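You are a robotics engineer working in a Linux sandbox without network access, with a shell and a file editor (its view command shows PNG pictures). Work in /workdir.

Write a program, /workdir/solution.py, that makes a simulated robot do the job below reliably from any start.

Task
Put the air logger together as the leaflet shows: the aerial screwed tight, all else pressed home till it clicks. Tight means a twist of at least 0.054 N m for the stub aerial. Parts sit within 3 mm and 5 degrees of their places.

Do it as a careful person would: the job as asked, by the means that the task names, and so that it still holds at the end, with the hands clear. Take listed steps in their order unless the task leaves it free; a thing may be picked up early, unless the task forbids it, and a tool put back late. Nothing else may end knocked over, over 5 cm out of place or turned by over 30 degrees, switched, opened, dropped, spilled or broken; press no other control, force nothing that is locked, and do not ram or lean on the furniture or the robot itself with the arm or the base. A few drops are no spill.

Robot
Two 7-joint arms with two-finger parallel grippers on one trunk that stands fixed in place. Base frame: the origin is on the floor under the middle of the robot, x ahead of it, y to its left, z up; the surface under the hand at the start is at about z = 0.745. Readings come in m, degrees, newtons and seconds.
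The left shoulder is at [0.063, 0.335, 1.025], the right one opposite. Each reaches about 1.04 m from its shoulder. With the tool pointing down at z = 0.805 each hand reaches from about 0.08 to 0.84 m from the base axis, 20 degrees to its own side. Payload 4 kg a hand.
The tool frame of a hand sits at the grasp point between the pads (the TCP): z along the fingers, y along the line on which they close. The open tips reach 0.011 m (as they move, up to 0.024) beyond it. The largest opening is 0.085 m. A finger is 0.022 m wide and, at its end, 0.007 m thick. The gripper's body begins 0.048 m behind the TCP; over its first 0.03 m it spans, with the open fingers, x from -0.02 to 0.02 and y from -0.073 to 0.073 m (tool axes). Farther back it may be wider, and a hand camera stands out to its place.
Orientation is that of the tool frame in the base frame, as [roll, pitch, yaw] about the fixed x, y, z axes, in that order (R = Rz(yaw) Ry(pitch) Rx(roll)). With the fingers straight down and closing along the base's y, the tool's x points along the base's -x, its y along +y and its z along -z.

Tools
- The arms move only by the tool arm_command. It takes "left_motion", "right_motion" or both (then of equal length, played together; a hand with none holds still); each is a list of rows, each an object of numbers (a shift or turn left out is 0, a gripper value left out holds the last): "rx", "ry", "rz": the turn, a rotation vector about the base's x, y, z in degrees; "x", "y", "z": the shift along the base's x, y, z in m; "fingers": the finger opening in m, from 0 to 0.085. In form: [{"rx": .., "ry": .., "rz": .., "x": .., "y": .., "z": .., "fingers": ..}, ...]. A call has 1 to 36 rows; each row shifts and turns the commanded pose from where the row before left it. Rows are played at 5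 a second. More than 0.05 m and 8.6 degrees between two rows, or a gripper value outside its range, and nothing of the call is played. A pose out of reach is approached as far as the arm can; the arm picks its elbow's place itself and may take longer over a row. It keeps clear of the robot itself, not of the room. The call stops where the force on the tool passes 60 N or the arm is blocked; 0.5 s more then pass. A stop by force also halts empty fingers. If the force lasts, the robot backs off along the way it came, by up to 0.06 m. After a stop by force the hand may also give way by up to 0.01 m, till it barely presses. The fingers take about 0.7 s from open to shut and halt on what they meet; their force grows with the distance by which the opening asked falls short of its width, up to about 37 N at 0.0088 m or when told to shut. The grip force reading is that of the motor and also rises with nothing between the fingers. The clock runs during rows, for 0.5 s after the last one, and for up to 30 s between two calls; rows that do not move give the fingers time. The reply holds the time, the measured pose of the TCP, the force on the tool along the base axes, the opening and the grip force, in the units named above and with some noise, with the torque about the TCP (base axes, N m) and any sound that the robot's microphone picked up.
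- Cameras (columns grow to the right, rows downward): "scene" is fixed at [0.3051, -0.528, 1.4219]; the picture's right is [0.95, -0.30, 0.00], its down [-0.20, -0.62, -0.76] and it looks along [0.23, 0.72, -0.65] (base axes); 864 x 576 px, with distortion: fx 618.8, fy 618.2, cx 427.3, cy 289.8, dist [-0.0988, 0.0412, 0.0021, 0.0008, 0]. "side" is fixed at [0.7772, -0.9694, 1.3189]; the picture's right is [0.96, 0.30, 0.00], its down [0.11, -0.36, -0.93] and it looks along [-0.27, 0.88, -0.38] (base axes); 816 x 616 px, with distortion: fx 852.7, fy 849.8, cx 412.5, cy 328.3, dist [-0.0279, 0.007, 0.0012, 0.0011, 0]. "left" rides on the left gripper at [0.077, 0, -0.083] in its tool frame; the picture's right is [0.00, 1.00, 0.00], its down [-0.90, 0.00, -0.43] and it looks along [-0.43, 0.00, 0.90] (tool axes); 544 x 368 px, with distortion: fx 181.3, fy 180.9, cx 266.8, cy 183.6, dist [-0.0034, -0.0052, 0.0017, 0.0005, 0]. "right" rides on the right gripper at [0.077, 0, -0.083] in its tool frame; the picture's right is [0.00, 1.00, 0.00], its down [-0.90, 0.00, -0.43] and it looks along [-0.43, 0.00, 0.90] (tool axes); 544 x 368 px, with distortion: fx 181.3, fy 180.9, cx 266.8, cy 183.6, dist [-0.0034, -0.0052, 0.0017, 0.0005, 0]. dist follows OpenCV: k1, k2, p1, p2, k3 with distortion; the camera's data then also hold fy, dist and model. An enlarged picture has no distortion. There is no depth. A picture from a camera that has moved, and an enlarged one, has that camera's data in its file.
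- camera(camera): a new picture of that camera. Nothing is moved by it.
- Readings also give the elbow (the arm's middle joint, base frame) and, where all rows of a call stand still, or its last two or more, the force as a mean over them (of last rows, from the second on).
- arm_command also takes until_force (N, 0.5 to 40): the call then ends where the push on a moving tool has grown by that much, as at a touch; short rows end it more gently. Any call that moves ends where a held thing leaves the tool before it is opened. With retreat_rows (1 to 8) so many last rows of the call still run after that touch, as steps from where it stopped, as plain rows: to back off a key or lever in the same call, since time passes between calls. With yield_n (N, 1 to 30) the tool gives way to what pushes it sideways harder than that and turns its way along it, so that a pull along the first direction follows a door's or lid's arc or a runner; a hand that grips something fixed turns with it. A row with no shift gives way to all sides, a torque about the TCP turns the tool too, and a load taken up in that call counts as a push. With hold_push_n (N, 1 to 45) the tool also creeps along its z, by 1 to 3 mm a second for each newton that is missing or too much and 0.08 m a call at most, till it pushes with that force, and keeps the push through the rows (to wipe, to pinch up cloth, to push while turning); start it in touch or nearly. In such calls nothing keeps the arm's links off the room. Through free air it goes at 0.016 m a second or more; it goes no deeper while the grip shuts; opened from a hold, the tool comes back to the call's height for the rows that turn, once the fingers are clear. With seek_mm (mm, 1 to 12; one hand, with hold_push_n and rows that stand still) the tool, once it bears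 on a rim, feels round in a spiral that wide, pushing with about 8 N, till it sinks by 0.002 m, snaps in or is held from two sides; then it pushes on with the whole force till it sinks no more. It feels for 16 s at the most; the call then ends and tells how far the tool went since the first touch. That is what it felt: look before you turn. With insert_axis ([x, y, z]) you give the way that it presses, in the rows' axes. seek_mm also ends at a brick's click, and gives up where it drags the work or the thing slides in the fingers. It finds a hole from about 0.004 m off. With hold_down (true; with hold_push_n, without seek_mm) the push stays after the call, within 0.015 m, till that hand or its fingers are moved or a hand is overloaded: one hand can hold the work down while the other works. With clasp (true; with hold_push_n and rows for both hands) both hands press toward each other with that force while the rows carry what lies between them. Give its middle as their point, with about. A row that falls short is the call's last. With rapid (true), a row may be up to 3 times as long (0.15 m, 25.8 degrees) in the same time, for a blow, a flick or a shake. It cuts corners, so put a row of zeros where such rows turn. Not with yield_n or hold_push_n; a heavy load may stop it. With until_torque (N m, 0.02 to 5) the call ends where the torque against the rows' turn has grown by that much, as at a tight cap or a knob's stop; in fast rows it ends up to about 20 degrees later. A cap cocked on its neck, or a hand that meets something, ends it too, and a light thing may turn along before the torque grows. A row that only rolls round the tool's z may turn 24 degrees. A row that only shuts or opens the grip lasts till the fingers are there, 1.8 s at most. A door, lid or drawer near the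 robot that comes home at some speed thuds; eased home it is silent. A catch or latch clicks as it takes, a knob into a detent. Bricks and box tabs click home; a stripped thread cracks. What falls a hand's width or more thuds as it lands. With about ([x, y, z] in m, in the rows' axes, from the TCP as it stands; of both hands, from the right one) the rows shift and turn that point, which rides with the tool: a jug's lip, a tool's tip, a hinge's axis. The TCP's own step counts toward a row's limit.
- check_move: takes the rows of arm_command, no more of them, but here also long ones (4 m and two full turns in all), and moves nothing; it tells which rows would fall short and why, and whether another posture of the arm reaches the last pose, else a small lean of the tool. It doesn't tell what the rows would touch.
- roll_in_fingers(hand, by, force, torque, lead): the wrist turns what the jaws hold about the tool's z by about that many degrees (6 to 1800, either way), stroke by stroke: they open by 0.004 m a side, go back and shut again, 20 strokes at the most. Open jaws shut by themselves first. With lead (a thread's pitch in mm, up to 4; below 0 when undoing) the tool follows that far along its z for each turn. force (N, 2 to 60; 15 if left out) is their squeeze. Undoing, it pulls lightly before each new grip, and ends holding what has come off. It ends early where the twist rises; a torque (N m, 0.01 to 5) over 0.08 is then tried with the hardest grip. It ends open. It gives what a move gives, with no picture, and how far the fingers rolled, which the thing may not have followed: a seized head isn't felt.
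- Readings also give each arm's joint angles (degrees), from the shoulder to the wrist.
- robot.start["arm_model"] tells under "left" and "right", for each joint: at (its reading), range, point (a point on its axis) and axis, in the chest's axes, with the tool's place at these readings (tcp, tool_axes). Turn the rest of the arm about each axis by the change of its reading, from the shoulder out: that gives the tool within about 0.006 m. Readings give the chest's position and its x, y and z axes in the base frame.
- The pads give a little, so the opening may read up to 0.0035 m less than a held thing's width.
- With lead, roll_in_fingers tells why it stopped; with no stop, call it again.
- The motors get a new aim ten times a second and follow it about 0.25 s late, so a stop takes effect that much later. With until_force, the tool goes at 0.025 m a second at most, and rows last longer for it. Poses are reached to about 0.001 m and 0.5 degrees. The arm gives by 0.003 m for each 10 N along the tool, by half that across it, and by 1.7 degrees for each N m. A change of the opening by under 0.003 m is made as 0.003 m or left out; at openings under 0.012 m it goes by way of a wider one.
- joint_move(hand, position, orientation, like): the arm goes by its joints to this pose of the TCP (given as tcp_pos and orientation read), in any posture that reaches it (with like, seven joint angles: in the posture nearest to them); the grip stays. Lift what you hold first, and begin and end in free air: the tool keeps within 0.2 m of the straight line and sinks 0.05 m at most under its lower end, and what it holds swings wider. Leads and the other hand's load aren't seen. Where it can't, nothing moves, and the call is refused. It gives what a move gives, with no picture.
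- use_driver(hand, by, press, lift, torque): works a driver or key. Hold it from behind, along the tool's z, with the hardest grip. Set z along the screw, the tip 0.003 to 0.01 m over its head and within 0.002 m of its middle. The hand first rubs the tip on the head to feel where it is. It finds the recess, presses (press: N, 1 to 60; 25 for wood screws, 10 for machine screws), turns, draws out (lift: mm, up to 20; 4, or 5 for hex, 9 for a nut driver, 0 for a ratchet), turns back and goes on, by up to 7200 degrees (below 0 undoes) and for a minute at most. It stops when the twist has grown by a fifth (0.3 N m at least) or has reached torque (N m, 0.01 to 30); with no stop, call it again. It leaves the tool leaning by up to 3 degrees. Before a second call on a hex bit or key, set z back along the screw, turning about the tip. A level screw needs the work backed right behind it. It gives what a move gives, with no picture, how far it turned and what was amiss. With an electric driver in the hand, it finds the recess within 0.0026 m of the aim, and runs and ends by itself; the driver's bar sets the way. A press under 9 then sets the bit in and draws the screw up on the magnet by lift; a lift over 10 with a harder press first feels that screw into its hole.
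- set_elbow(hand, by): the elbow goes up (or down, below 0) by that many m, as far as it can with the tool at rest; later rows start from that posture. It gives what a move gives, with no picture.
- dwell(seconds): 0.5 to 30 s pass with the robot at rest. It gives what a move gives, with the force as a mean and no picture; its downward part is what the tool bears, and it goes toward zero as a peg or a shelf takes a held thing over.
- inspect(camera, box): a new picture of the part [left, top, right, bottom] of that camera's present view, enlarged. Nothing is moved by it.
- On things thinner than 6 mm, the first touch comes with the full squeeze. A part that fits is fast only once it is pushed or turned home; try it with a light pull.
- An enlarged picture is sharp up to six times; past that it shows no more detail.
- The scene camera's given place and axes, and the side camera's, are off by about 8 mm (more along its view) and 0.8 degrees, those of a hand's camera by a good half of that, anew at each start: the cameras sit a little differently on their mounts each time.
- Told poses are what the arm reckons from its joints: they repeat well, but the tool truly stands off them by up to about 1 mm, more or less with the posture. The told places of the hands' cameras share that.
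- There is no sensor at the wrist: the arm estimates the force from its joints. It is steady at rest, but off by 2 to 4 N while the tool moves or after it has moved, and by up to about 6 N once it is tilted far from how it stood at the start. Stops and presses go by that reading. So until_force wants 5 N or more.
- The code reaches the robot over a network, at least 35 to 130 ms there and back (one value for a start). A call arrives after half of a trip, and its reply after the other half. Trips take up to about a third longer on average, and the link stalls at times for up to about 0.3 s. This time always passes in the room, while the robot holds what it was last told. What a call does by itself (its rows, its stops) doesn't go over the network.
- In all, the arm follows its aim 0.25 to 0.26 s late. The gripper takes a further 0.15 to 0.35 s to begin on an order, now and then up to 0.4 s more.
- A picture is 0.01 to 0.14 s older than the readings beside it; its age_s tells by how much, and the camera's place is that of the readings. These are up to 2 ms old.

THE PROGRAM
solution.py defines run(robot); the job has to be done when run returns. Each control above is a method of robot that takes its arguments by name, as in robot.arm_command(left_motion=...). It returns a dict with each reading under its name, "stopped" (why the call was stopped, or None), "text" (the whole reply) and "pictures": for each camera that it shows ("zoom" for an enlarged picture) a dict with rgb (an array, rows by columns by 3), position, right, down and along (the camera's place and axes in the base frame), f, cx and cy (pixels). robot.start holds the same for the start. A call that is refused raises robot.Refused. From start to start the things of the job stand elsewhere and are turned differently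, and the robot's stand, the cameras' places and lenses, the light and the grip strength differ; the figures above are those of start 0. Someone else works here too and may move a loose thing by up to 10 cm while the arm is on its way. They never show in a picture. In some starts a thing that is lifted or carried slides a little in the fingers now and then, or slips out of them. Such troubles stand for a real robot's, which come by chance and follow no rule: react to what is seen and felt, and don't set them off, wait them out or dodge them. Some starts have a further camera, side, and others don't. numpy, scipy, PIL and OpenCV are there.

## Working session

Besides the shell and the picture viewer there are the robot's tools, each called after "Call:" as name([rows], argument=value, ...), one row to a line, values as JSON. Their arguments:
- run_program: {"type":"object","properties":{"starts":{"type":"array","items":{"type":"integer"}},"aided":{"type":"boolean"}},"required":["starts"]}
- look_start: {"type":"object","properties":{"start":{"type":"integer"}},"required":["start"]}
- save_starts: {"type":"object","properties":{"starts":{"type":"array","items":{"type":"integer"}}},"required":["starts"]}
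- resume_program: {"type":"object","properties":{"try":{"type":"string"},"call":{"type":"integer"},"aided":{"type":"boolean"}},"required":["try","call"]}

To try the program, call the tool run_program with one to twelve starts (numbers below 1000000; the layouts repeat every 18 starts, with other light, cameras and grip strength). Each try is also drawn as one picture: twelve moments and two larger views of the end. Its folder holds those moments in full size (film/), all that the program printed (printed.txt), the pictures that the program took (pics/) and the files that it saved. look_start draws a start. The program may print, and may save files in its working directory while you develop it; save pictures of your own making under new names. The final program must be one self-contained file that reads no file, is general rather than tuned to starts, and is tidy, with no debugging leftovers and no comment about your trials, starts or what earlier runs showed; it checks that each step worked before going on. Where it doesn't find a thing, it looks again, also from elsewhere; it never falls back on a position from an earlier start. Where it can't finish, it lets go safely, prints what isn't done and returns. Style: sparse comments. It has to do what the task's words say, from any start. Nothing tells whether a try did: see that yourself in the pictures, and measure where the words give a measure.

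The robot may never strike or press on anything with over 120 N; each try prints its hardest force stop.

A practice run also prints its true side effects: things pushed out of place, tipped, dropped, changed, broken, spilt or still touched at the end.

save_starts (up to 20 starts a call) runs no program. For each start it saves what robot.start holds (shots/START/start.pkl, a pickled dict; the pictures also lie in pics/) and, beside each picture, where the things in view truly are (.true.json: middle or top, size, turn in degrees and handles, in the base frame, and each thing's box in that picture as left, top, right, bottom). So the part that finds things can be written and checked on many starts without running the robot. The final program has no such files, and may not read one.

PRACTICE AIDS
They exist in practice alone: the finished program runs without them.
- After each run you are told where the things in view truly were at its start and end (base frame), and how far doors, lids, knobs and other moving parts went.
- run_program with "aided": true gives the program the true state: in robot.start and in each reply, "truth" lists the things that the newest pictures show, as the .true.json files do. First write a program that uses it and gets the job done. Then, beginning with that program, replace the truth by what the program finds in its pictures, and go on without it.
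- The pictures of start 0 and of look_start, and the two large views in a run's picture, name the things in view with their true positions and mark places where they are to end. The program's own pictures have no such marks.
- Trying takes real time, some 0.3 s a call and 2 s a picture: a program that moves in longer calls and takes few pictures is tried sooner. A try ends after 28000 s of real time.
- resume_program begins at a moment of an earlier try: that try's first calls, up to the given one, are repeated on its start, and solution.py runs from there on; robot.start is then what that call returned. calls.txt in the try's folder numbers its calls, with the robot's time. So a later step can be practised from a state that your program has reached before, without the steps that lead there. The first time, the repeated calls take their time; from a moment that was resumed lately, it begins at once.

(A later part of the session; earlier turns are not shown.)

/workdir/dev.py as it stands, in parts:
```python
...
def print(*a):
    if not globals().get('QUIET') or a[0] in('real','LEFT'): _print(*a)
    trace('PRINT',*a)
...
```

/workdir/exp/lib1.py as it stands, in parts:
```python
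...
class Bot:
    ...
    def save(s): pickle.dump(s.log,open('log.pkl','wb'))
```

View /workdir/pics/ends042.png

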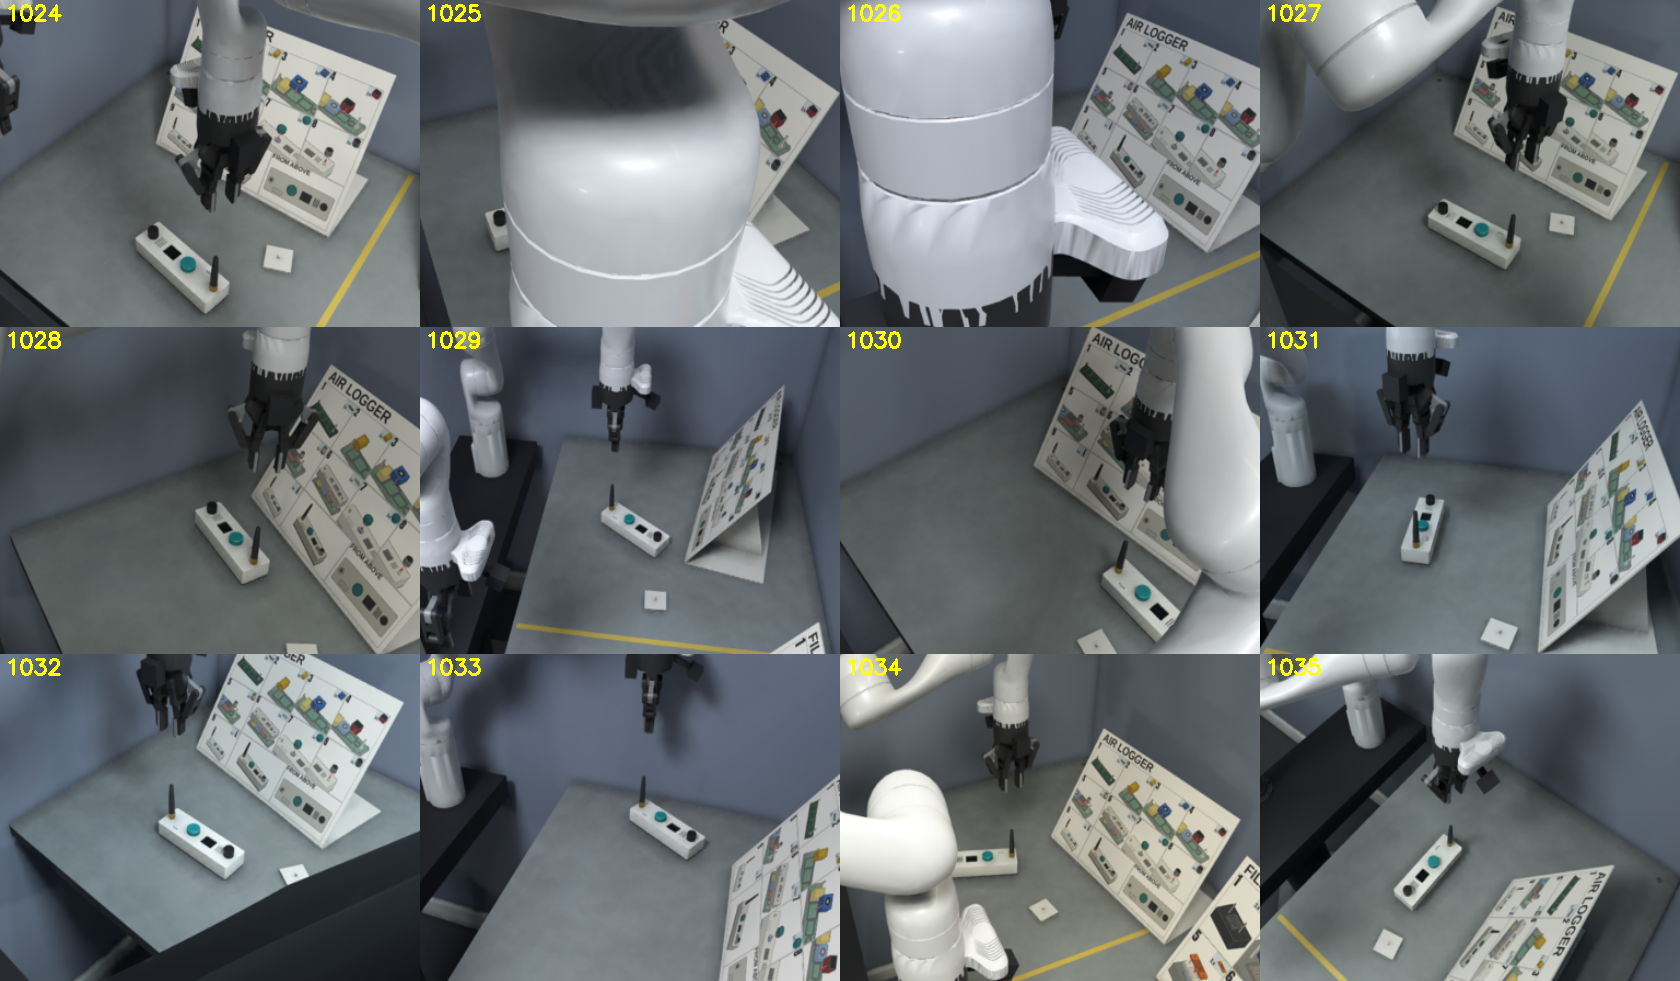

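```bash
cd /workdir && ls runs | head -30; for d in runs/00[1-4]*; do echo $d $(ls $d/pics 2>/dev/null | grep png | head -30); done | cut -c1-700
```

```text
002_start0
003_start0
004_start0
005_start0
006_start0
007_start0
008_start0
009_start1
009_start10
009_start11
009_start12
009_start2
009_start3
009_start4
009_start5
009_start6
009_start7
009_start8
009_start9
010_start0
010_start13
010_start14
010_start15
010_start16
010_start17
011_start3
012_start3
013_start3
014_start3
015_start3
runs/002_start0 000_left.png 000_right.png 000_scene.png 000_side.png 001_zoom.png 002_zoom.png 003_zoom.png 004_zoom.png 005_zoom.png 006_zoom.png 007_zoom.png 008_left.png
runs/003_start0 000_left.png 000_right.png 000_scene.png 000_side.png 006_zoom.png 010_zoom.png 015_zoom.png 020_zoom.png 025_zoom.png 030_zoom.png 035_zoom.png 039_zoom.png 044_zoom.png
runs/004_start0 000_left.png 000_right.png 000_scene.png 000_side.png 009_zoom.png 010_zoom.png 011_zoom.png 012_zoom.png 014_zoom.png 015_zoom.png 016_zoom.png 017_zoom.png 020_zoom.png 021_zoom.png 022_zoom.png 023_zoom.png 025_zoom.png 026_zoom.png 027_zoom.png 028_zoom.png 031_zoom.png 032_zoom.png 033_zoom.png 034_zoom.png 036_zoom.png 037_zoom.png 038_zoom.png 039_zoom.png
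```

```bash
cd /workdir && python - <<'EOF'
import cv2,numpy as np
ims=[cv2.resize(cv2.imread(f'runs/002_start0/pics/00{k}_zoom.png'),(640,440)) for k in range(1,7)]
cv2.imwrite('pics/m.png',np.vstack([np.hstack(ims[:3]),np.hstack(ims[3:])]))
EOF
```

```text
(no output)
```

View /workdir/pics/m.png

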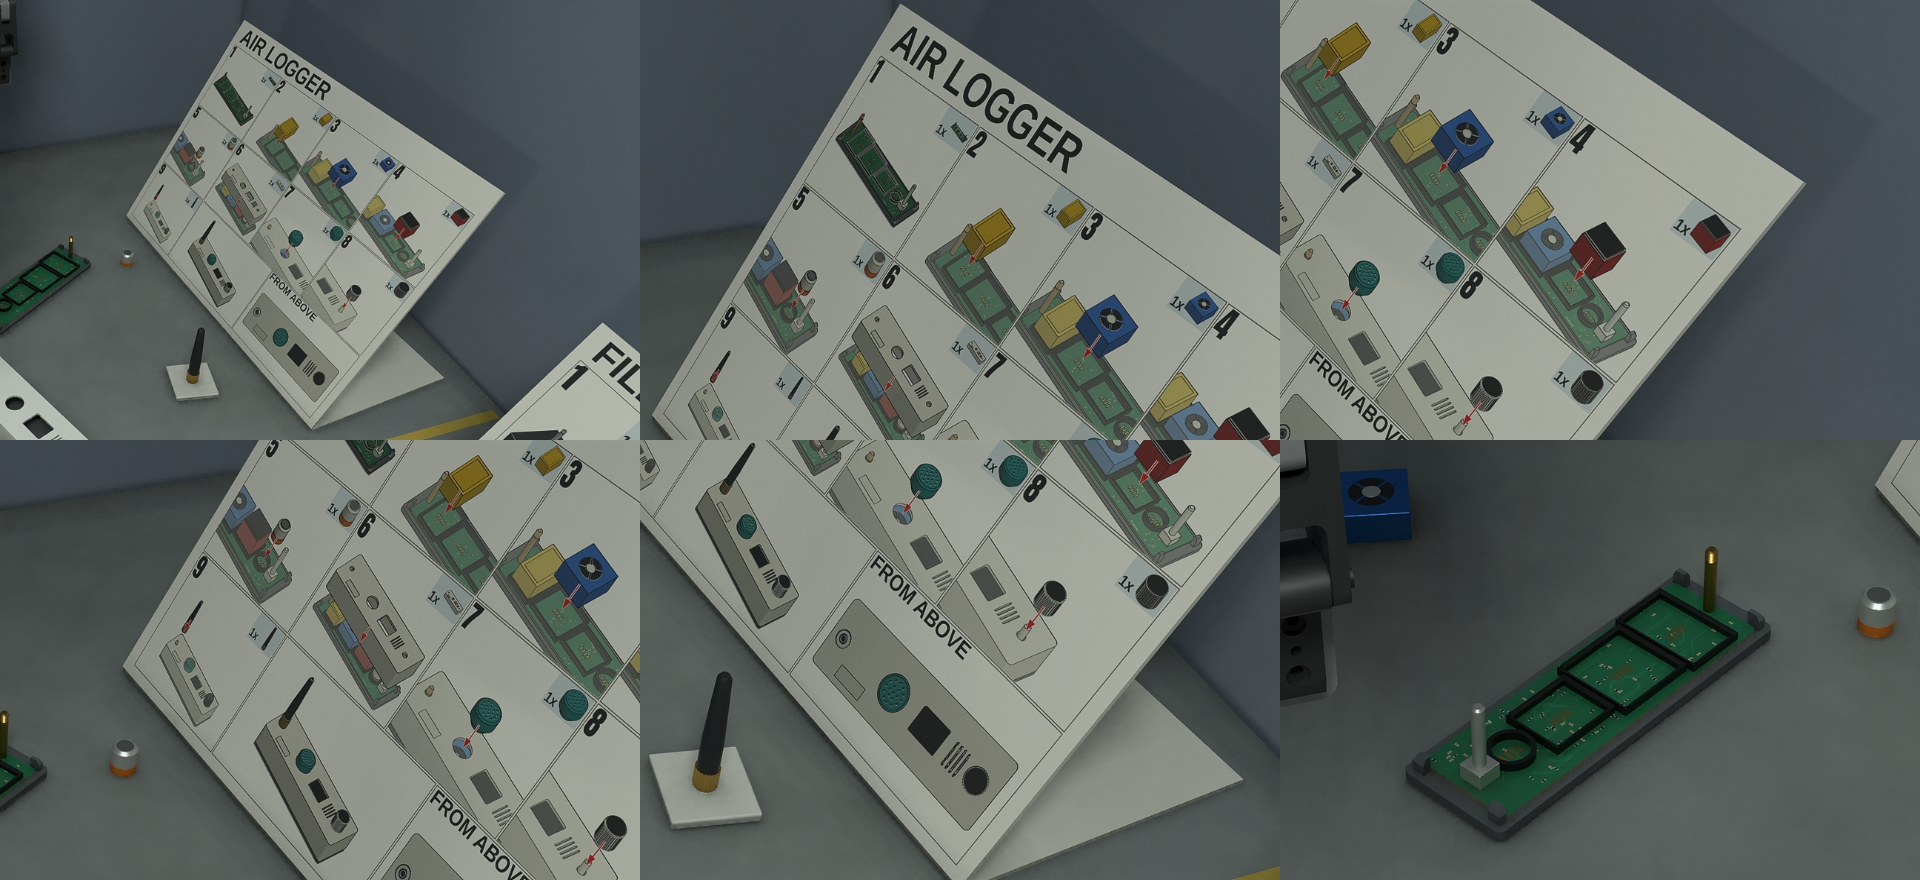

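Call:
run_program(starts=[1036,1037,1038,1039,1040,1041,1042,1043,1044,1045,1046,1047])

```text
start 1036: the program ran to its end; ended at 594 s after 376 calls; force stops 0; side effects: none; picture: runs/043_start1036/film.png
truly, at the start (base frame, m): logger base middle [0.532, 0.219, 0.768], turned 88.0 degrees; battery pack middle [0.419, 0.297, 0.753], turned -80.0 degrees; dust sensor middle [0.571, 0.377, 0.753], turned 41.0 degrees; display module middle [0.637, 0.299, 0.757], turned -121.0 degrees; gas sensor middle [0.359, 0.269, 0.754], turned 52.0 degrees; logger cover middle [0.353, 0.068, 0.759], turned -96.0 degrees; inlet cap middle [0.465, 0.107, 0.753], turned 64.0 degrees; menu knob middle [0.503, 0.031, 0.753], turned 160.0 degrees; stub aerial middle [0.593, -0.001, 0.79], turned 106.0 degrees; aerial holder middle [0.593, -0.001, 0.752], turned -74.0 degrees
truly, at the end (base frame, m): logger base middle [0.529, 0.217, 0.768], turned 90.0 degrees; battery pack middle [0.529, 0.162, 0.761], turned 90.0 degrees; dust sensor middle [0.529, 0.199, 0.761], turned 90.0 degrees; display module middle [0.53, 0.239, 0.764], turned 90.0 degrees; gas sensor middle [0.53, 0.27, 0.762], turned -18.0 degrees; logger cover middle [0.529, 0.217, 0.765], turned 90.0 degrees; inlet cap middle [0.529, 0.199, 0.782], turned 178.0 degrees; menu knob middle [0.53, 0.289, 0.788], turned 134.0 degrees; stub aerial middle [0.529, 0.139, 0.819], turned -84.0 degrees; aerial holder middle [0.593, -0.001, 0.752], turned -74.0 degrees; air logger leaflet middle [0.783, 0.007, 0.878], turned -87.0 degrees; steel thumb nut middle [0.495, -0.458, 0.849], turned -90.0 degrees; fan guard middle [0.495, -0.5, 0.839], turned -90.0 degrees; dust filter middle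 [0.495, -0.5, 0.831], turned -90.0 degrees; steel thumb nut middle [0.495, -0.542, 0.849], turned -90.0 degrees; fan shroud middle [0.495, -0.5, 0.822], turned -90.0 degrees
The logger is assembled.

start 1037: the program ran to its end; ended at 585 s after 341 calls; force stops 0; side effects: none; picture: runs/043_start1037/film.png
truly, at the start (base frame, m): logger base middle [0.481, 0.186, 0.768], turned -85.0 degrees; battery pack middle [0.354, 0.211, 0.753], turned -63.0 degrees; dust sensor middle [0.616, 0.096, 0.753], turned 104.0 degrees; display module middle [0.394, 0.325, 0.757], turned -72.0 degrees; gas sensor middle [0.426, 0.067, 0.754], turned 75.0 degrees; logger cover middle [0.358, -0.089, 0.759], turned 73.0 degrees; inlet cap middle [0.521, 0.043, 0.753], turned -178.0 degrees; menu knob middle [0.461, -0.138, 0.753], turned -167.0 degrees; stub aerial middle [0.503, -0.032, 0.79], turned 88.0 degrees; aerial holder middle [0.503, -0.032, 0.752], turned -92.0 degrees; steel thumb nut middle [0.495, -0.458, 0.849], turned -90.0 degrees; fan guard middle [0.495, -0.5, 0.839], turned -90.0 degrees; air logger leaflet middle [0.787, 0.208, 0.878], turned -87.0 degrees; dust filter middle [0.495, -0.5, 0.831], turned -90.0 degrees; fan shroud middle [0.495, -0.5, 0.822], turned -90.0 degrees; steel thumb nut middle [0.495, -0.542, 0.849], turned -90.0 degrees
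truly, at the end (base frame, m): logger base middle [0.481, 0.188, 0.768], turned -85.0 degrees; battery pack middle [0.476, 0.243, 0.761], turned -85.0 degrees; dust sensor middle [0.479, 0.206, 0.761], turned 95.0 degrees; display module middle [0.483, 0.166, 0.764], turned 95.0 degrees; gas sensor middle [0.485, 0.135, 0.762], turned -161.0 degrees; logger cover middle [0.481, 0.188, 0.765], turned -85.0 degrees; inlet cap middle [0.479, 0.206, 0.782], turned 145.0 degrees; menu knob middle [0.487, 0.116, 0.788], turned -39.0 degrees; stub aerial middle [0.474, 0.266, 0.819], turned 122.0 degrees; air logger leaflet middle [0.787, 0.208, 0.878], turned -87.0 degrees; aerial holder middle [0.503, -0.032, 0.752], turned -92.0 degrees; file server middle [0.495, -0.5, 0.797], turned -90.0 degrees; clogged fan middle [0.385, -0.67, 0.755], turned -90.0 degrees
The logger is assembled.

start 1038: the program ran to its end; ended at 619 s after 374 calls; force stops 0; side effects: none; picture: runs/043_start1038/film.png
truly, at the start (base frame, m): logger base middle [0.585, 0.335, 0.768], turned 120.0 degrees; battery pack middle [0.54, 0.057, 0.753], turned -33.0 degrees; dust sensor middle [0.407, 0.247, 0.753], turned -72.0 degrees; display module middle [0.524, 0.136, 0.757], turned 5.0 degrees; gas sensor middle [0.535, -0.042, 0.754], turned 101.0 degrees; logger cover middle [0.396, 0.067, 0.759], turned 40.0 degrees; inlet cap middle [0.308, 0.186, 0.753], turned 66.0 degrees; menu knob middle [0.383, -0.045, 0.753], turned -18.0 degrees; stub aerial middle [0.438, -0.102, 0.79], turned 96.0 degrees; aerial holder middle [0.438, -0.102, 0.752], turned -84.0 degrees; air logger leaflet middle [0.796, 0.084, 0.878], turned -94.0 degrees; steel thumb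 nut middle [0.495, -0.458, 0.849], turned -90.0 degrees
truly, at the end (base frame, m): logger base middle [0.583, 0.335, 0.768], turned 121.0 degrees; battery pack middle [0.611, 0.288, 0.761], turned 120.0 degrees; dust sensor middle [0.593, 0.32, 0.761], turned 31.0 degrees; display module middle [0.572, 0.354, 0.764], turned -60.0 degrees; gas sensor middle [0.557, 0.381, 0.762], turned 84.0 degrees; logger cover middle [0.583, 0.335, 0.765], turned 121.0 degrees; inlet cap middle [0.593, 0.32, 0.782], turned -142.0 degrees; menu knob middle [0.547, 0.397, 0.788], turned -2.0 degrees; stub aerial middle [0.623, 0.268, 0.819], turned -62.0 degrees; air logger leaflet middle [0.796, 0.084, 0.878], turned -94.0 degrees; steel thumb nut middle [0.495, -0.458, 0.849], turned -90.0 degrees; fan guard middle [0.495, -0.5, 0.839], turned -90.0 degrees; dust filter middle [0.495, -0.5, 0.831], turned -90.0 degrees; fan shroud middle [0.495, -0.5, 0.822], turned -90.0 degrees; new fan middle [0.495, -0.5, 0.807], turned -90.0 degrees; file server middle [0.495, -0.5, 0.797], turned -90.0 degrees
The logger is assembled.

start 1039: the program ran to its end; ended at 601 s after 371 calls; force stops 0; side effects: none; picture: runs/043_start1039/film.png
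truly, at the start (base frame, m): logger base middle [0.453, 0.113, 0.768], turned -86.0 degrees; battery pack middle [0.449, 0.245, 0.753], turned 68.0 degrees; dust sensor middle [0.571, 0.189, 0.753], turned -152.0 degrees; display module middle [0.445, 0.308, 0.757], turned 72.0 degrees; gas sensor middle [0.334, 0.232, 0.754], turned 139.0 degrees; logger cover middle [0.355, -0.096, 0.759], turned -75.0 degrees; inlet cap middle [0.587, -0.004, 0.753], turned -60.0 degrees; menu knob middle [0.365, 0.138, 0.753], turned -19.0 degrees; stub aerial middle [0.366, 0.058, 0.79], turned 76.0 degrees; air logger leaflet middle [0.735, 0.21, 0.878], turned -87.0 degrees; aerial holder middle [0.366, 0.058, 0.752], turned -104.0 degrees; steel thumb nut middle [0.445, -0.458, 0.849], turned -90.0 degrees
truly, at the end (base frame, m): logger base middle [0.449, 0.113, 0.768], turned -87.0 degrees; battery pack middle [0.446, 0.168, 0.761], turned -87.0 degrees; dust sensor middle [0.448, 0.131, 0.761], turned 93.0 degrees; display module middle [0.45, 0.091, 0.764], turned 93.0 degrees; gas sensor middle [0.452, 0.06, 0.762], turned -129.0 degrees; logger cover middle [0.449, 0.113, 0.765], turned -87.0 degrees; inlet cap middle [0.448, 0.131, 0.782], turned 2.0 degrees; menu knob middle [0.453, 0.041, 0.788], turned 107.0 degrees; stub aerial middle [0.445, 0.191, 0.819], turned 101.0 degrees; aerial holder middle [0.366, 0.058, 0.752], turned -104.0 degrees; steel thumb nut middle [0.445, -0.458, 0.849], turned -90.0 degrees; fan guard middle [0.445, -0.5, 0.839], turned -90.0 degrees; air logger leaflet middle [0.735, 0.21, 0.878], turned -87.0 degrees; dust filter middle [0.445, -0.5, 0.831], turned -90.0 degrees; steel thumb nut middle [0.445, -0.542, 0.849], turned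 -90.0 degrees; fan shroud middle [0.445, -0.5, 0.822], turned -90.0 degrees
gas sensor: the gas sensor is not where it was
The logger is assembled.

start 1040: the program ran to its end; ended at 587 s after 354 calls; force stops 0; side effects: none; picture: runs/043_start1040/film.png
truly, at the start (base frame, m): logger base middle [0.534, 0.191, 0.768], turned -44.0 degrees; battery pack middle [0.309, 0.357, 0.753], turned -67.0 degrees; dust sensor middle [0.56, 0.34, 0.753], turned -10.0 degrees; display module middle [0.386, -0.083, 0.757], turned -150.0 degrees; gas sensor middle [0.513, 0.304, 0.754], turned -74.0 degrees; logger cover middle [0.325, 0.063, 0.759], turned 108.0 degrees; inlet cap middle [0.377, -0.15, 0.753], turned 3.0 degrees; menu knob middle [0.457, 0.003, 0.753], turned 150.0 degrees; stub aerial middle [0.51, -0.053, 0.79], turned 93.0 degrees; aerial holder middle [0.51, -0.053, 0.752], turned -87.0 degrees; air logger leaflet middle [0.747, 0.19, 0.878], turned -89.0 degrees
truly, at the end (base frame, m): logger base middle [0.531, 0.191, 0.768], turned -45.0 degrees; battery pack middle [0.492, 0.229, 0.761], turned -45.0 degrees; dust sensor middle [0.518, 0.203, 0.761], turned -45.0 degrees; display module middle [0.547, 0.175, 0.764], turned -44.0 degrees; gas sensor middle [0.569, 0.153, 0.762], turned 75.0 degrees; logger cover middle [0.531, 0.191, 0.765], turned -45.0 degrees; inlet cap middle [0.518, 0.203, 0.782], turned 21.0 degrees; menu knob middle [0.582, 0.14, 0.788], turned -60.0 degrees; stub aerial middle [0.475, 0.245, 0.819], turned 130.0 degrees; air logger leaflet middle [0.747, 0.19, 0.878], turned -89.0 degrees; aerial holder middle [0.51, -0.053, 0.752], turned -87.0 degrees; file server middle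 [0.495, -0.5, 0.797], turned -90.0 degrees; clogged fan middle [0.385, -0.67, 0.755], turned -90.0 degrees
The logger is assembled.

start 1041: the program ran to its end; ended at 586 s after 337 calls; force stops 0; side effects: none; picture: runs/043_start1041/film.png
truly, at the start (base frame, m): logger base middle [0.522, 0.166, 0.768], turned -94.0 degrees; battery pack middle [0.399, 0.169, 0.753], turned -157.0 degrees; dust sensor middle [0.536, 0.388, 0.753], turned -172.0 degrees; display module middle [0.617, 0.152, 0.757], turned -24.0 degrees; gas sensor middle [0.518, 0.288, 0.754], turned 146.0 degrees; logger cover middle [0.384, -0.094, 0.759], turned 88.0 degrees; inlet cap middle [0.474, 0.333, 0.753], turned 177.0 degrees; menu knob middle [0.601, -0.05, 0.753], turned 143.0 degrees; stub aerial middle [0.618, 0.055, 0.79], turned 58.0 degrees; aerial holder middle [0.618, 0.055, 0.752], turned -122.0 degrees
truly, at the end (base frame, m): logger base middle [0.515, 0.165, 0.768], turned -96.0 degrees; battery pack middle [0.521, 0.219, 0.761], turned 84.0 degrees; dust sensor middle [0.517, 0.183, 0.761], turned 84.0 degrees; display module middle [0.513, 0.143, 0.764], turned 84.0 degrees; gas sensor middle [0.51, 0.112, 0.762], turned -52.0 degrees; logger cover middle [0.515, 0.165, 0.765], turned -96.0 degrees; inlet cap middle [0.517, 0.183, 0.782], turned 77.0 degrees; menu knob middle [0.508, 0.093, 0.788], turned -112.0 degrees; stub aerial middle [0.523, 0.242, 0.819], turned 110.0 degrees; aerial holder middle [0.618, 0.055, 0.752], turned -122.0 degrees; air logger leaflet middle [0.803, 0.131, 0.878], turned -91.0 degrees; file server middle [0.545, -0.45, 0.797], turned -90.0 degrees; clogged fan middle [0.435, -0.62, 0.755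], turned -90.0 degrees
The logger is assembled.

start 1042: the program ran to its end; ended at 670 s after 377 calls; force stops 0; side effects: none; picture: runs/043_start1042/film.png
truly, at the start (base frame, m): logger base middle [0.379, 0.166, 0.768], turned 90.0 degrees; battery pack middle [0.483, 0.262, 0.753], turned 89.0 degrees; dust sensor middle [0.475, 0.372, 0.753], turned 24.0 degrees; display module middle [0.391, 0.454, 0.757], turned 22.0 degrees; gas sensor middle [0.479, -0.072, 0.754], turned 78.0 degrees; logger cover middle [0.308, 0.318, 0.759], turned 3.0 degrees; inlet cap middle [0.3, 0.205, 0.753], turned 42.0 degrees; menu knob middle [0.228, 0.146, 0.753], turned -70.0 degrees; stub aerial middle [0.52, 0.042, 0.79], turned 113.0 degrees; aerial holder middle [0.52, 0.042, 0.752], turned -67.0 degrees; air logger leaflet middle [0.717, 0.201, 0.878], turned -90.0 degrees; steel thumb nut middle [0.445, -0.358, 0.849], turned -90.0 degrees
truly, at the end (base frame, m): logger base middle [0.378, 0.167, 0.768], turned 89.0 degrees; battery pack middle [0.378, 0.112, 0.761], turned -91.0 degrees; dust sensor middle [0.378, 0.149, 0.761], turned 89.0 degrees; display module middle [0.379, 0.189, 0.764], turned -91.0 degrees; gas sensor middle [0.379, 0.22, 0.762], turned 37.0 degrees; logger cover middle [0.378, 0.167, 0.765], turned 89.0 degrees; inlet cap middle [0.378, 0.149, 0.782], turned 162.0 degrees; menu knob middle [0.379, 0.239, 0.788], turned 125.0 degrees; stub aerial middle [0.377, 0.089, 0.819], turned 179.0 degrees; aerial holder middle [0.52, 0.042, 0.752], turned -67.0 degrees; air logger leaflet middle [0.717, 0.201, 0.878], turned -90.0 degrees
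The logger is assembled.

start 1043: the program ran to its end; ended at 627 s after 372 calls; force stops 0; side effects: none; picture: runs/043_start1043/film.png
truly, at the start (base frame, m): logger base middle [0.386, 0.121, 0.768], turned -180.0 degrees; battery pack middle [0.25, 0.105, 0.753], turned 157.0 degrees; dust sensor middle [0.305, 0.245, 0.753], turned -39.0 degrees; display module middle [0.48, 0.343, 0.757], turned -178.0 degrees; gas sensor middle [0.366, 0.014, 0.754], turned 177.0 degrees; logger cover middle [0.527, 0.147, 0.759], turned -88.0 degrees; inlet cap middle [0.444, 0.199, 0.753], turned -140.0 degrees; menu knob middle [0.286, -0.073, 0.753], turned -63.0 degrees; stub aerial middle [0.488, -0.083, 0.79], turned 83.0 degrees; aerial holder middle [0.488, -0.083, 0.752], turned -97.0 degrees; air logger leaflet middle [0.692, 0.137, 0.878], turned -89.0 degrees; steel thumb nut middle [0.445, -0.458, 0.849], turned -90.0 degrees; fan guard middle [0.445, -0.5, 0.839], turned -90.0 degrees; dust filter middle [0.445, -0.5, 0.831], turned -90.0 degrees; fan shroud middle [0.445, -0.5, 0.822], turned -90.0 degrees; new fan middle [0.445, -0.5, 0.807], turned -90.0 degrees
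truly, at the end (base frame, m): logger base middle [0.385, 0.127, 0.768], turned 177.0 degrees; battery pack middle [0.44, 0.124, 0.761], turned -3.0 degrees; dust sensor middle [0.403, 0.126, 0.761], turned 177.0 degrees; display module middle [0.363, 0.128, 0.764], turned 177.0 degrees; gas sensor middle [0.332, 0.129, 0.762], turned -139.0 degrees; logger cover middle [0.385, 0.127, 0.765], turned 177.0 degrees; inlet cap middle [0.403, 0.126, 0.782], turned 12.0 degrees; menu knob middle [0.313, 0.13, 0.788], turned -16.0 degrees; stub aerial middle [0.463, 0.123, 0.819], turned 165.0 degrees; air logger leaflet middle [0.692, 0.137, 0.878], turned -89.0 degrees; steel thumb nut middle [0.445, -0.458, 0.849], turned -90.0 degrees; aerial holder middle [0.488, -0.083, 0.752], turned -97.0 degrees; fan guard middle [0.445, -0.5, 0.839], turned -90.0 degrees; dust filter middle [0.445, -0.5, 0.831], turned -90.0 degrees; steel thumb nut middle [0.445, -0.542, 0.849], turned -90.0 degrees; fan shroud middle [0.445, -0.5, 0.822], turned -90.0 degrees
inlet cap: it slipped out of the fingers
The logger is assembled.

start 1044: the program ran to its end; ended at 577 s after 343 calls; force stops 0; side effects: none; picture: runs/043_start1044/film.png
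truly, at the start (base frame, m): logger base middle [0.548, 0.219, 0.768], turned -149.0 degrees; battery pack middle [0.348, 0.227, 0.753], turned -1.0 degrees; dust sensor middle [0.485, 0.378, 0.753], turned -11.0 degrees; display module middle [0.374, 0.337, 0.757], turned -75.0 degrees; gas sensor middle [0.688, 0.233, 0.754], turned -111.0 degrees; logger cover middle [0.473, 0.002, 0.759], turned -68.0 degrees; inlet cap middle [0.524, -0.174, 0.753], turned -155.0 degrees; menu knob middle [0.349, -0.065, 0.753], turned -173.0 degrees; stub aerial middle [0.677, 0.011, 0.79], turned 80.0 degrees; aerial holder middle [0.677, 0.011, 0.752], turned -100.0 degrees
truly, at the end (base frame, m): logger base middle [0.545, 0.221, 0.768], turned -152.0 degrees; battery pack middle [0.593, 0.247, 0.761], turned -152.0 degrees; dust sensor middle [0.561, 0.23, 0.761], turned -152.0 degrees; display module middle [0.526, 0.211, 0.764], turned 28.0 degrees; gas sensor middle [0.498, 0.196, 0.762], turned -39.0 degrees; logger cover middle [0.545, 0.221, 0.765], turned -152.0 degrees; inlet cap middle [0.561, 0.23, 0.782], turned 101.0 degrees; menu knob middle [0.482, 0.187, 0.788], turned -81.0 degrees; stub aerial middle [0.614, 0.258, 0.819], turned -142.0 degrees; air logger leaflet middle [0.844, 0.128, 0.878], turned -84.0 degrees; aerial holder middle [0.677, 0.011, 0.752], turned -100.0 degrees; steel thumb nut middle [0.545, -0.408, 0.849], turned -90.0 degrees; fan guard middle [0.545, -0.45, 0.839], turned -90.0 degrees; dust filter middle [0.545, -0.45, 0.831], turned -90.0 degrees; fan shroud middle [0.545, -0.45, 0.822], turned -90.0 degrees; file server middle [0.545, -0.45, 0.797], turned -90.0 degrees
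The logger is assembled.

start 1045: the program ran to its end; ended at 559 s after 334 calls; force stops 0; side effects: none; picture: runs/043_start1045/film.png
truly, at the start (base frame, m): logger base middle [0.43, 0.078, 0.768], turned 90.0 degrees; battery pack middle [0.525, 0.015, 0.753], turned 81.0 degrees; dust sensor middle [0.369, 0.373, 0.753], turned -59.0 degrees; display module middle [0.486, 0.284, 0.757], turned -75.0 degrees; gas sensor middle [0.417, 0.283, 0.754], turned -120.0 degrees; logger cover middle [0.292, 0.1, 0.759], turned 6.0 degrees; inlet cap middle [0.3, -0.07, 0.753], turned -20.0 degrees; menu knob middle [0.286, -0.019, 0.753], turned 177.0 degrees; stub aerial middle [0.564, -0.05, 0.79], turned 111.0 degrees; aerial holder middle [0.564, -0.05, 0.752], turned -69.0 degrees; air logger leaflet middle [0.746, 0.068, 0.878], turned -96.0 degrees
truly, at the end (base frame, m): logger base middle [0.431, 0.08, 0.768], turned 89.0 degrees; battery pack middle [0.43, 0.026, 0.761], turned -91.0 degrees; dust sensor middle [0.431, 0.063, 0.761], turned -1.0 degrees; display module middle [0.432, 0.102, 0.764], turned -91.0 degrees; gas sensor middle [0.433, 0.133, 0.762], turned 165.0 degrees; logger cover middle [0.431, 0.08, 0.765], turned 89.0 degrees; inlet cap middle [0.431, 0.063, 0.782], turned 127.0 degrees; menu knob middle [0.433, 0.152, 0.788], turned 146.0 degrees; stub aerial middle [0.43, 0.003, 0.819], turned -94.0 degrees; aerial holder middle [0.564, -0.05, 0.752], turned -69.0 degrees; steel thumb nut middle [0.445, -0.458, 0.849], turned -90.0 degrees; fan guard middle [0.445, -0.5, 0.839], turned -90.0 degrees; dust filter middle [0.445, -0.5, 0.831], turned -90.0 degrees; steel thumb nut middle [0.445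, -0.542, 0.849], turned -90.0 degrees; fan shroud middle [0.445, -0.5, 0.822], turned -90.0 degrees; new fan middle [0.445, -0.5, 0.807], turned -90.0 degrees
The logger is assembled.

start 1046: the program ran to its end; ended at 608 s after 354 calls; force stops 0; side effects: none; picture: runs/043_start1046/film.png
truly, at the start (base frame, m): logger base middle [0.614, 0.249, 0.768], turned 84.0 degrees; battery pack middle [0.403, 0.361, 0.753], turned -115.0 degrees; dust sensor middle [0.471, 0.424, 0.753], turned 71.0 degrees; display module middle [0.546, 0.096, 0.757], turned -138.0 degrees; gas sensor middle [0.46, 0.074, 0.754], turned 53.0 degrees; logger cover middle [0.423, 0.233, 0.759], turned -169.0 degrees; inlet cap middle [0.508, -0.008, 0.753], turned -168.0 degrees; menu knob middle [0.445, 0.126, 0.753], turned -166.0 degrees; stub aerial middle [0.578, -0.01, 0.79], turned 59.0 degrees; aerial holder middle [0.578, -0.01, 0.752], turned -121.0 degrees; air logger leaflet middle [0.803, 0.13, 0.878], turned -96.0 degrees
truly, at the end (base frame, m): logger base middle [0.61, 0.249, 0.768], turned 86.0 degrees; battery pack middle [0.606, 0.194, 0.761], turned -94.0 degrees; dust sensor middle [0.608, 0.231, 0.761], turned 86.0 degrees; display module middle [0.611, 0.271, 0.764], turned 86.0 degrees; gas sensor middle [0.614, 0.302, 0.762], turned -12.0 degrees; logger cover middle [0.61, 0.249, 0.765], turned 86.0 degrees; inlet cap middle [0.608, 0.231, 0.782], turned -50.0 degrees; menu knob middle [0.615, 0.321, 0.788], turned 130.0 degrees; stub aerial middle [0.604, 0.171, 0.819], turned 180.0 degrees; air logger leaflet middle [0.803, 0.13, 0.878], turned -96.0 degrees; aerial holder middle [0.578, -0.01, 0.752], turned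 -121.0 degrees; file server middle [0.495, -0.5, 0.797], turned -90.0 degrees; clogged fan middle [0.385, -0.67, 0.755], turned -90.0 degrees
The logger is assembled.

start 1047: the program ran to its end; ended at 594 s after 356 calls; force stops 0; side effects: none; picture: runs/043_start1047/film.png
truly, at the start (base frame, m): logger base middle [0.499, 0.122, 0.768], turned -33.0 degrees; battery pack middle [0.382, 0.335, 0.753], turned -29.0 degrees; dust sensor middle [0.333, 0.111, 0.753], turned -174.0 degrees; display module middle [0.336, 0.031, 0.757], turned -113.0 degrees; gas sensor middle [0.374, 0.232, 0.754], turned 40.0 degrees; logger cover middle [0.349, -0.101, 0.759], turned 81.0 degrees; inlet cap middle [0.53, 0.249, 0.753], turned -75.0 degrees; menu knob middle [0.52, -0.152, 0.753], turned 147.0 degrees; stub aerial middle [0.558, -0.076, 0.79], turned 92.0 degrees; aerial holder middle [0.558, -0.076, 0.752], turned -88.0 degrees; air logger leaflet middle [0.757, 0.23, 0.878], turned -101.0 degrees; steel thumb nut middle [0.495, -0.458, 0.849], turned -90.0 degrees
truly, at the end (base frame, m): logger base middle [0.493, 0.124, 0.768], turned -34.0 degrees; battery pack middle [0.448, 0.155, 0.761], turned -34.0 degrees; dust sensor middle [0.478, 0.134, 0.761], turned -124.0 degrees; display module middle [0.511, 0.111, 0.764], turned 146.0 degrees; gas sensor middle [0.537, 0.094, 0.762], turned -157.0 degrees; logger cover middle [0.493, 0.124, 0.765], turned -34.0 degrees; inlet cap middle [0.478, 0.134, 0.782], turned -93.0 degrees; menu knob middle [0.553, 0.083, 0.788], turned -5.0 degrees; stub aerial middle [0.428, 0.168, 0.819], turned 116.0 degrees; steel thumb nut middle [0.495, -0.458, 0.849], turned -90.0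 degrees; fan guard middle [0.495, -0.5, 0.839], turned -90.0 degrees; dust filter middle [0.495, -0.5, 0.831], turned -90.0 degrees; air logger leaflet middle [0.757, 0.23, 0.878], turned -101.0 degrees; fan shroud middle [0.495, -0.5, 0.822], turned -90.0 degrees; aerial holder middle [0.558, -0.076, 0.752], turned -88.0 degrees; new fan middle [0.495, -0.5, 0.807], turned -90.0 degrees
The logger is assembled.
```

```bash
cd /workdir && cmp solution.py final_042.py && echo same && python -m py_compile solution.py && echo compiled && wc -l solution.py && grep -n "open(\|pickle\|truth\|imwrite\|\.save(" solution.py | head; ls -d */ | head -40; ls -dt runs/* tries/* 2>/dev/null | head -20
```

```text
same
compiled
2013 solution.py
__pycache__/
exp/
pics/
runs/
shots/
src/
src_020/
src_024/
src_027/
src_028/
src_029/
src_031/
src_032/
src_033/
src_034/
src_042/
start0/
runs/043_start1042
runs/043_start1038
runs/043_start1036
runs/043_start1043
runs/043_start1047
runs/043_start1039
runs/043_start1046
runs/043_start1040
runs/043_start1041
runs/043_start1044
runs/043_start1037
runs/043_start1045
runs/042_start1024
runs/042_start1031
runs/042_start1032
runs/042_start1029
runs/042_start1035
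runs/042_start1033
runs/042_start1026
runs/042_start1028
```

```bash
cd /workdir && ls runs/043_start1043 runs/043_start1043/film; for s in $(seq 1036 1047); do echo "== $s"; tail -n 4 runs/043_start$s/printed.txt; done
```

```text
runs/043_start1043:
calls.txt
film
film.png
pics
printed.txt
solution.py

runs/043_start1043/film:
00_0s.png
01_45s.png
02_72s.png
03_99s.png
04_131s.png
05_165s.png
06_211s.png
07_267s.png
08_337s.png
09_417s.png
10_516s.png
11_627s.png
== 1036
The logger is assembled.
== 1037
The logger is assembled.
== 1038
The logger is assembled.
== 1039
gas sensor: the gas sensor is not where it was
The logger is assembled.
== 1040
The logger is assembled.
== 1041
The logger is assembled.
== 1042
The logger is assembled.
== 1043
inlet cap: it slipped out of the fingers
The logger is assembled.
== 1044
The logger is assembled.
== 1045
The logger is assembled.
== 1046
The logger is assembled.
== 1047
The logger is assembled.
```

```bash
cd /workdir && python -c "
from PIL import Image, ImageDraw
import glob
ims=[]
for s in range(1036,1048):
    f=sorted(glob.glob(f'runs/043_start{s}/film/*.png'))[-1]
    im=Image.open(f).convert('RGB'); print(s,f,im.size)
    im=im.resize((560,int(560*im.size[1]/im.size[0])))
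    ImageDraw.Draw(im).text((5,5),str(s),fill=(255,0,0))
    ims.append(im)
w,h=ims[0].size
M=Image.new('RGB',(w*3,h*4))
for i,im in enumerate(ims): M.paste(im,((i%3)*w,(i//3)*h))
M.save('/tmp/ends_043.png')
"
```

```text
1036 runs/043_start1036/film/11_594s.png (640, 400)
1037 runs/043_start1037/film/11_585s.png (640, 400)
1038 runs/043_start1038/film/11_619s.png (640, 400)
1039 runs/043_start1039/film/11_601s.png (640, 400)
1040 runs/043_start1040/film/11_587s.png (640, 400)
1041 runs/043_start1041/film/11_586s.png (640, 400)
1042 runs/043_start1042/film/11_670s.png (640, 400)
1043 runs/043_start1043/film/11_627s.png (640, 400)
1044 runs/043_start1044/film/11_577s.png (640, 400)
1045 runs/043_start1045/film/11_559s.png (640, 400)
1046 runs/043_start1046/film/11_608s.png (640, 400)
1047 runs/043_start1047/film/11_594s.png (640, 400)
```

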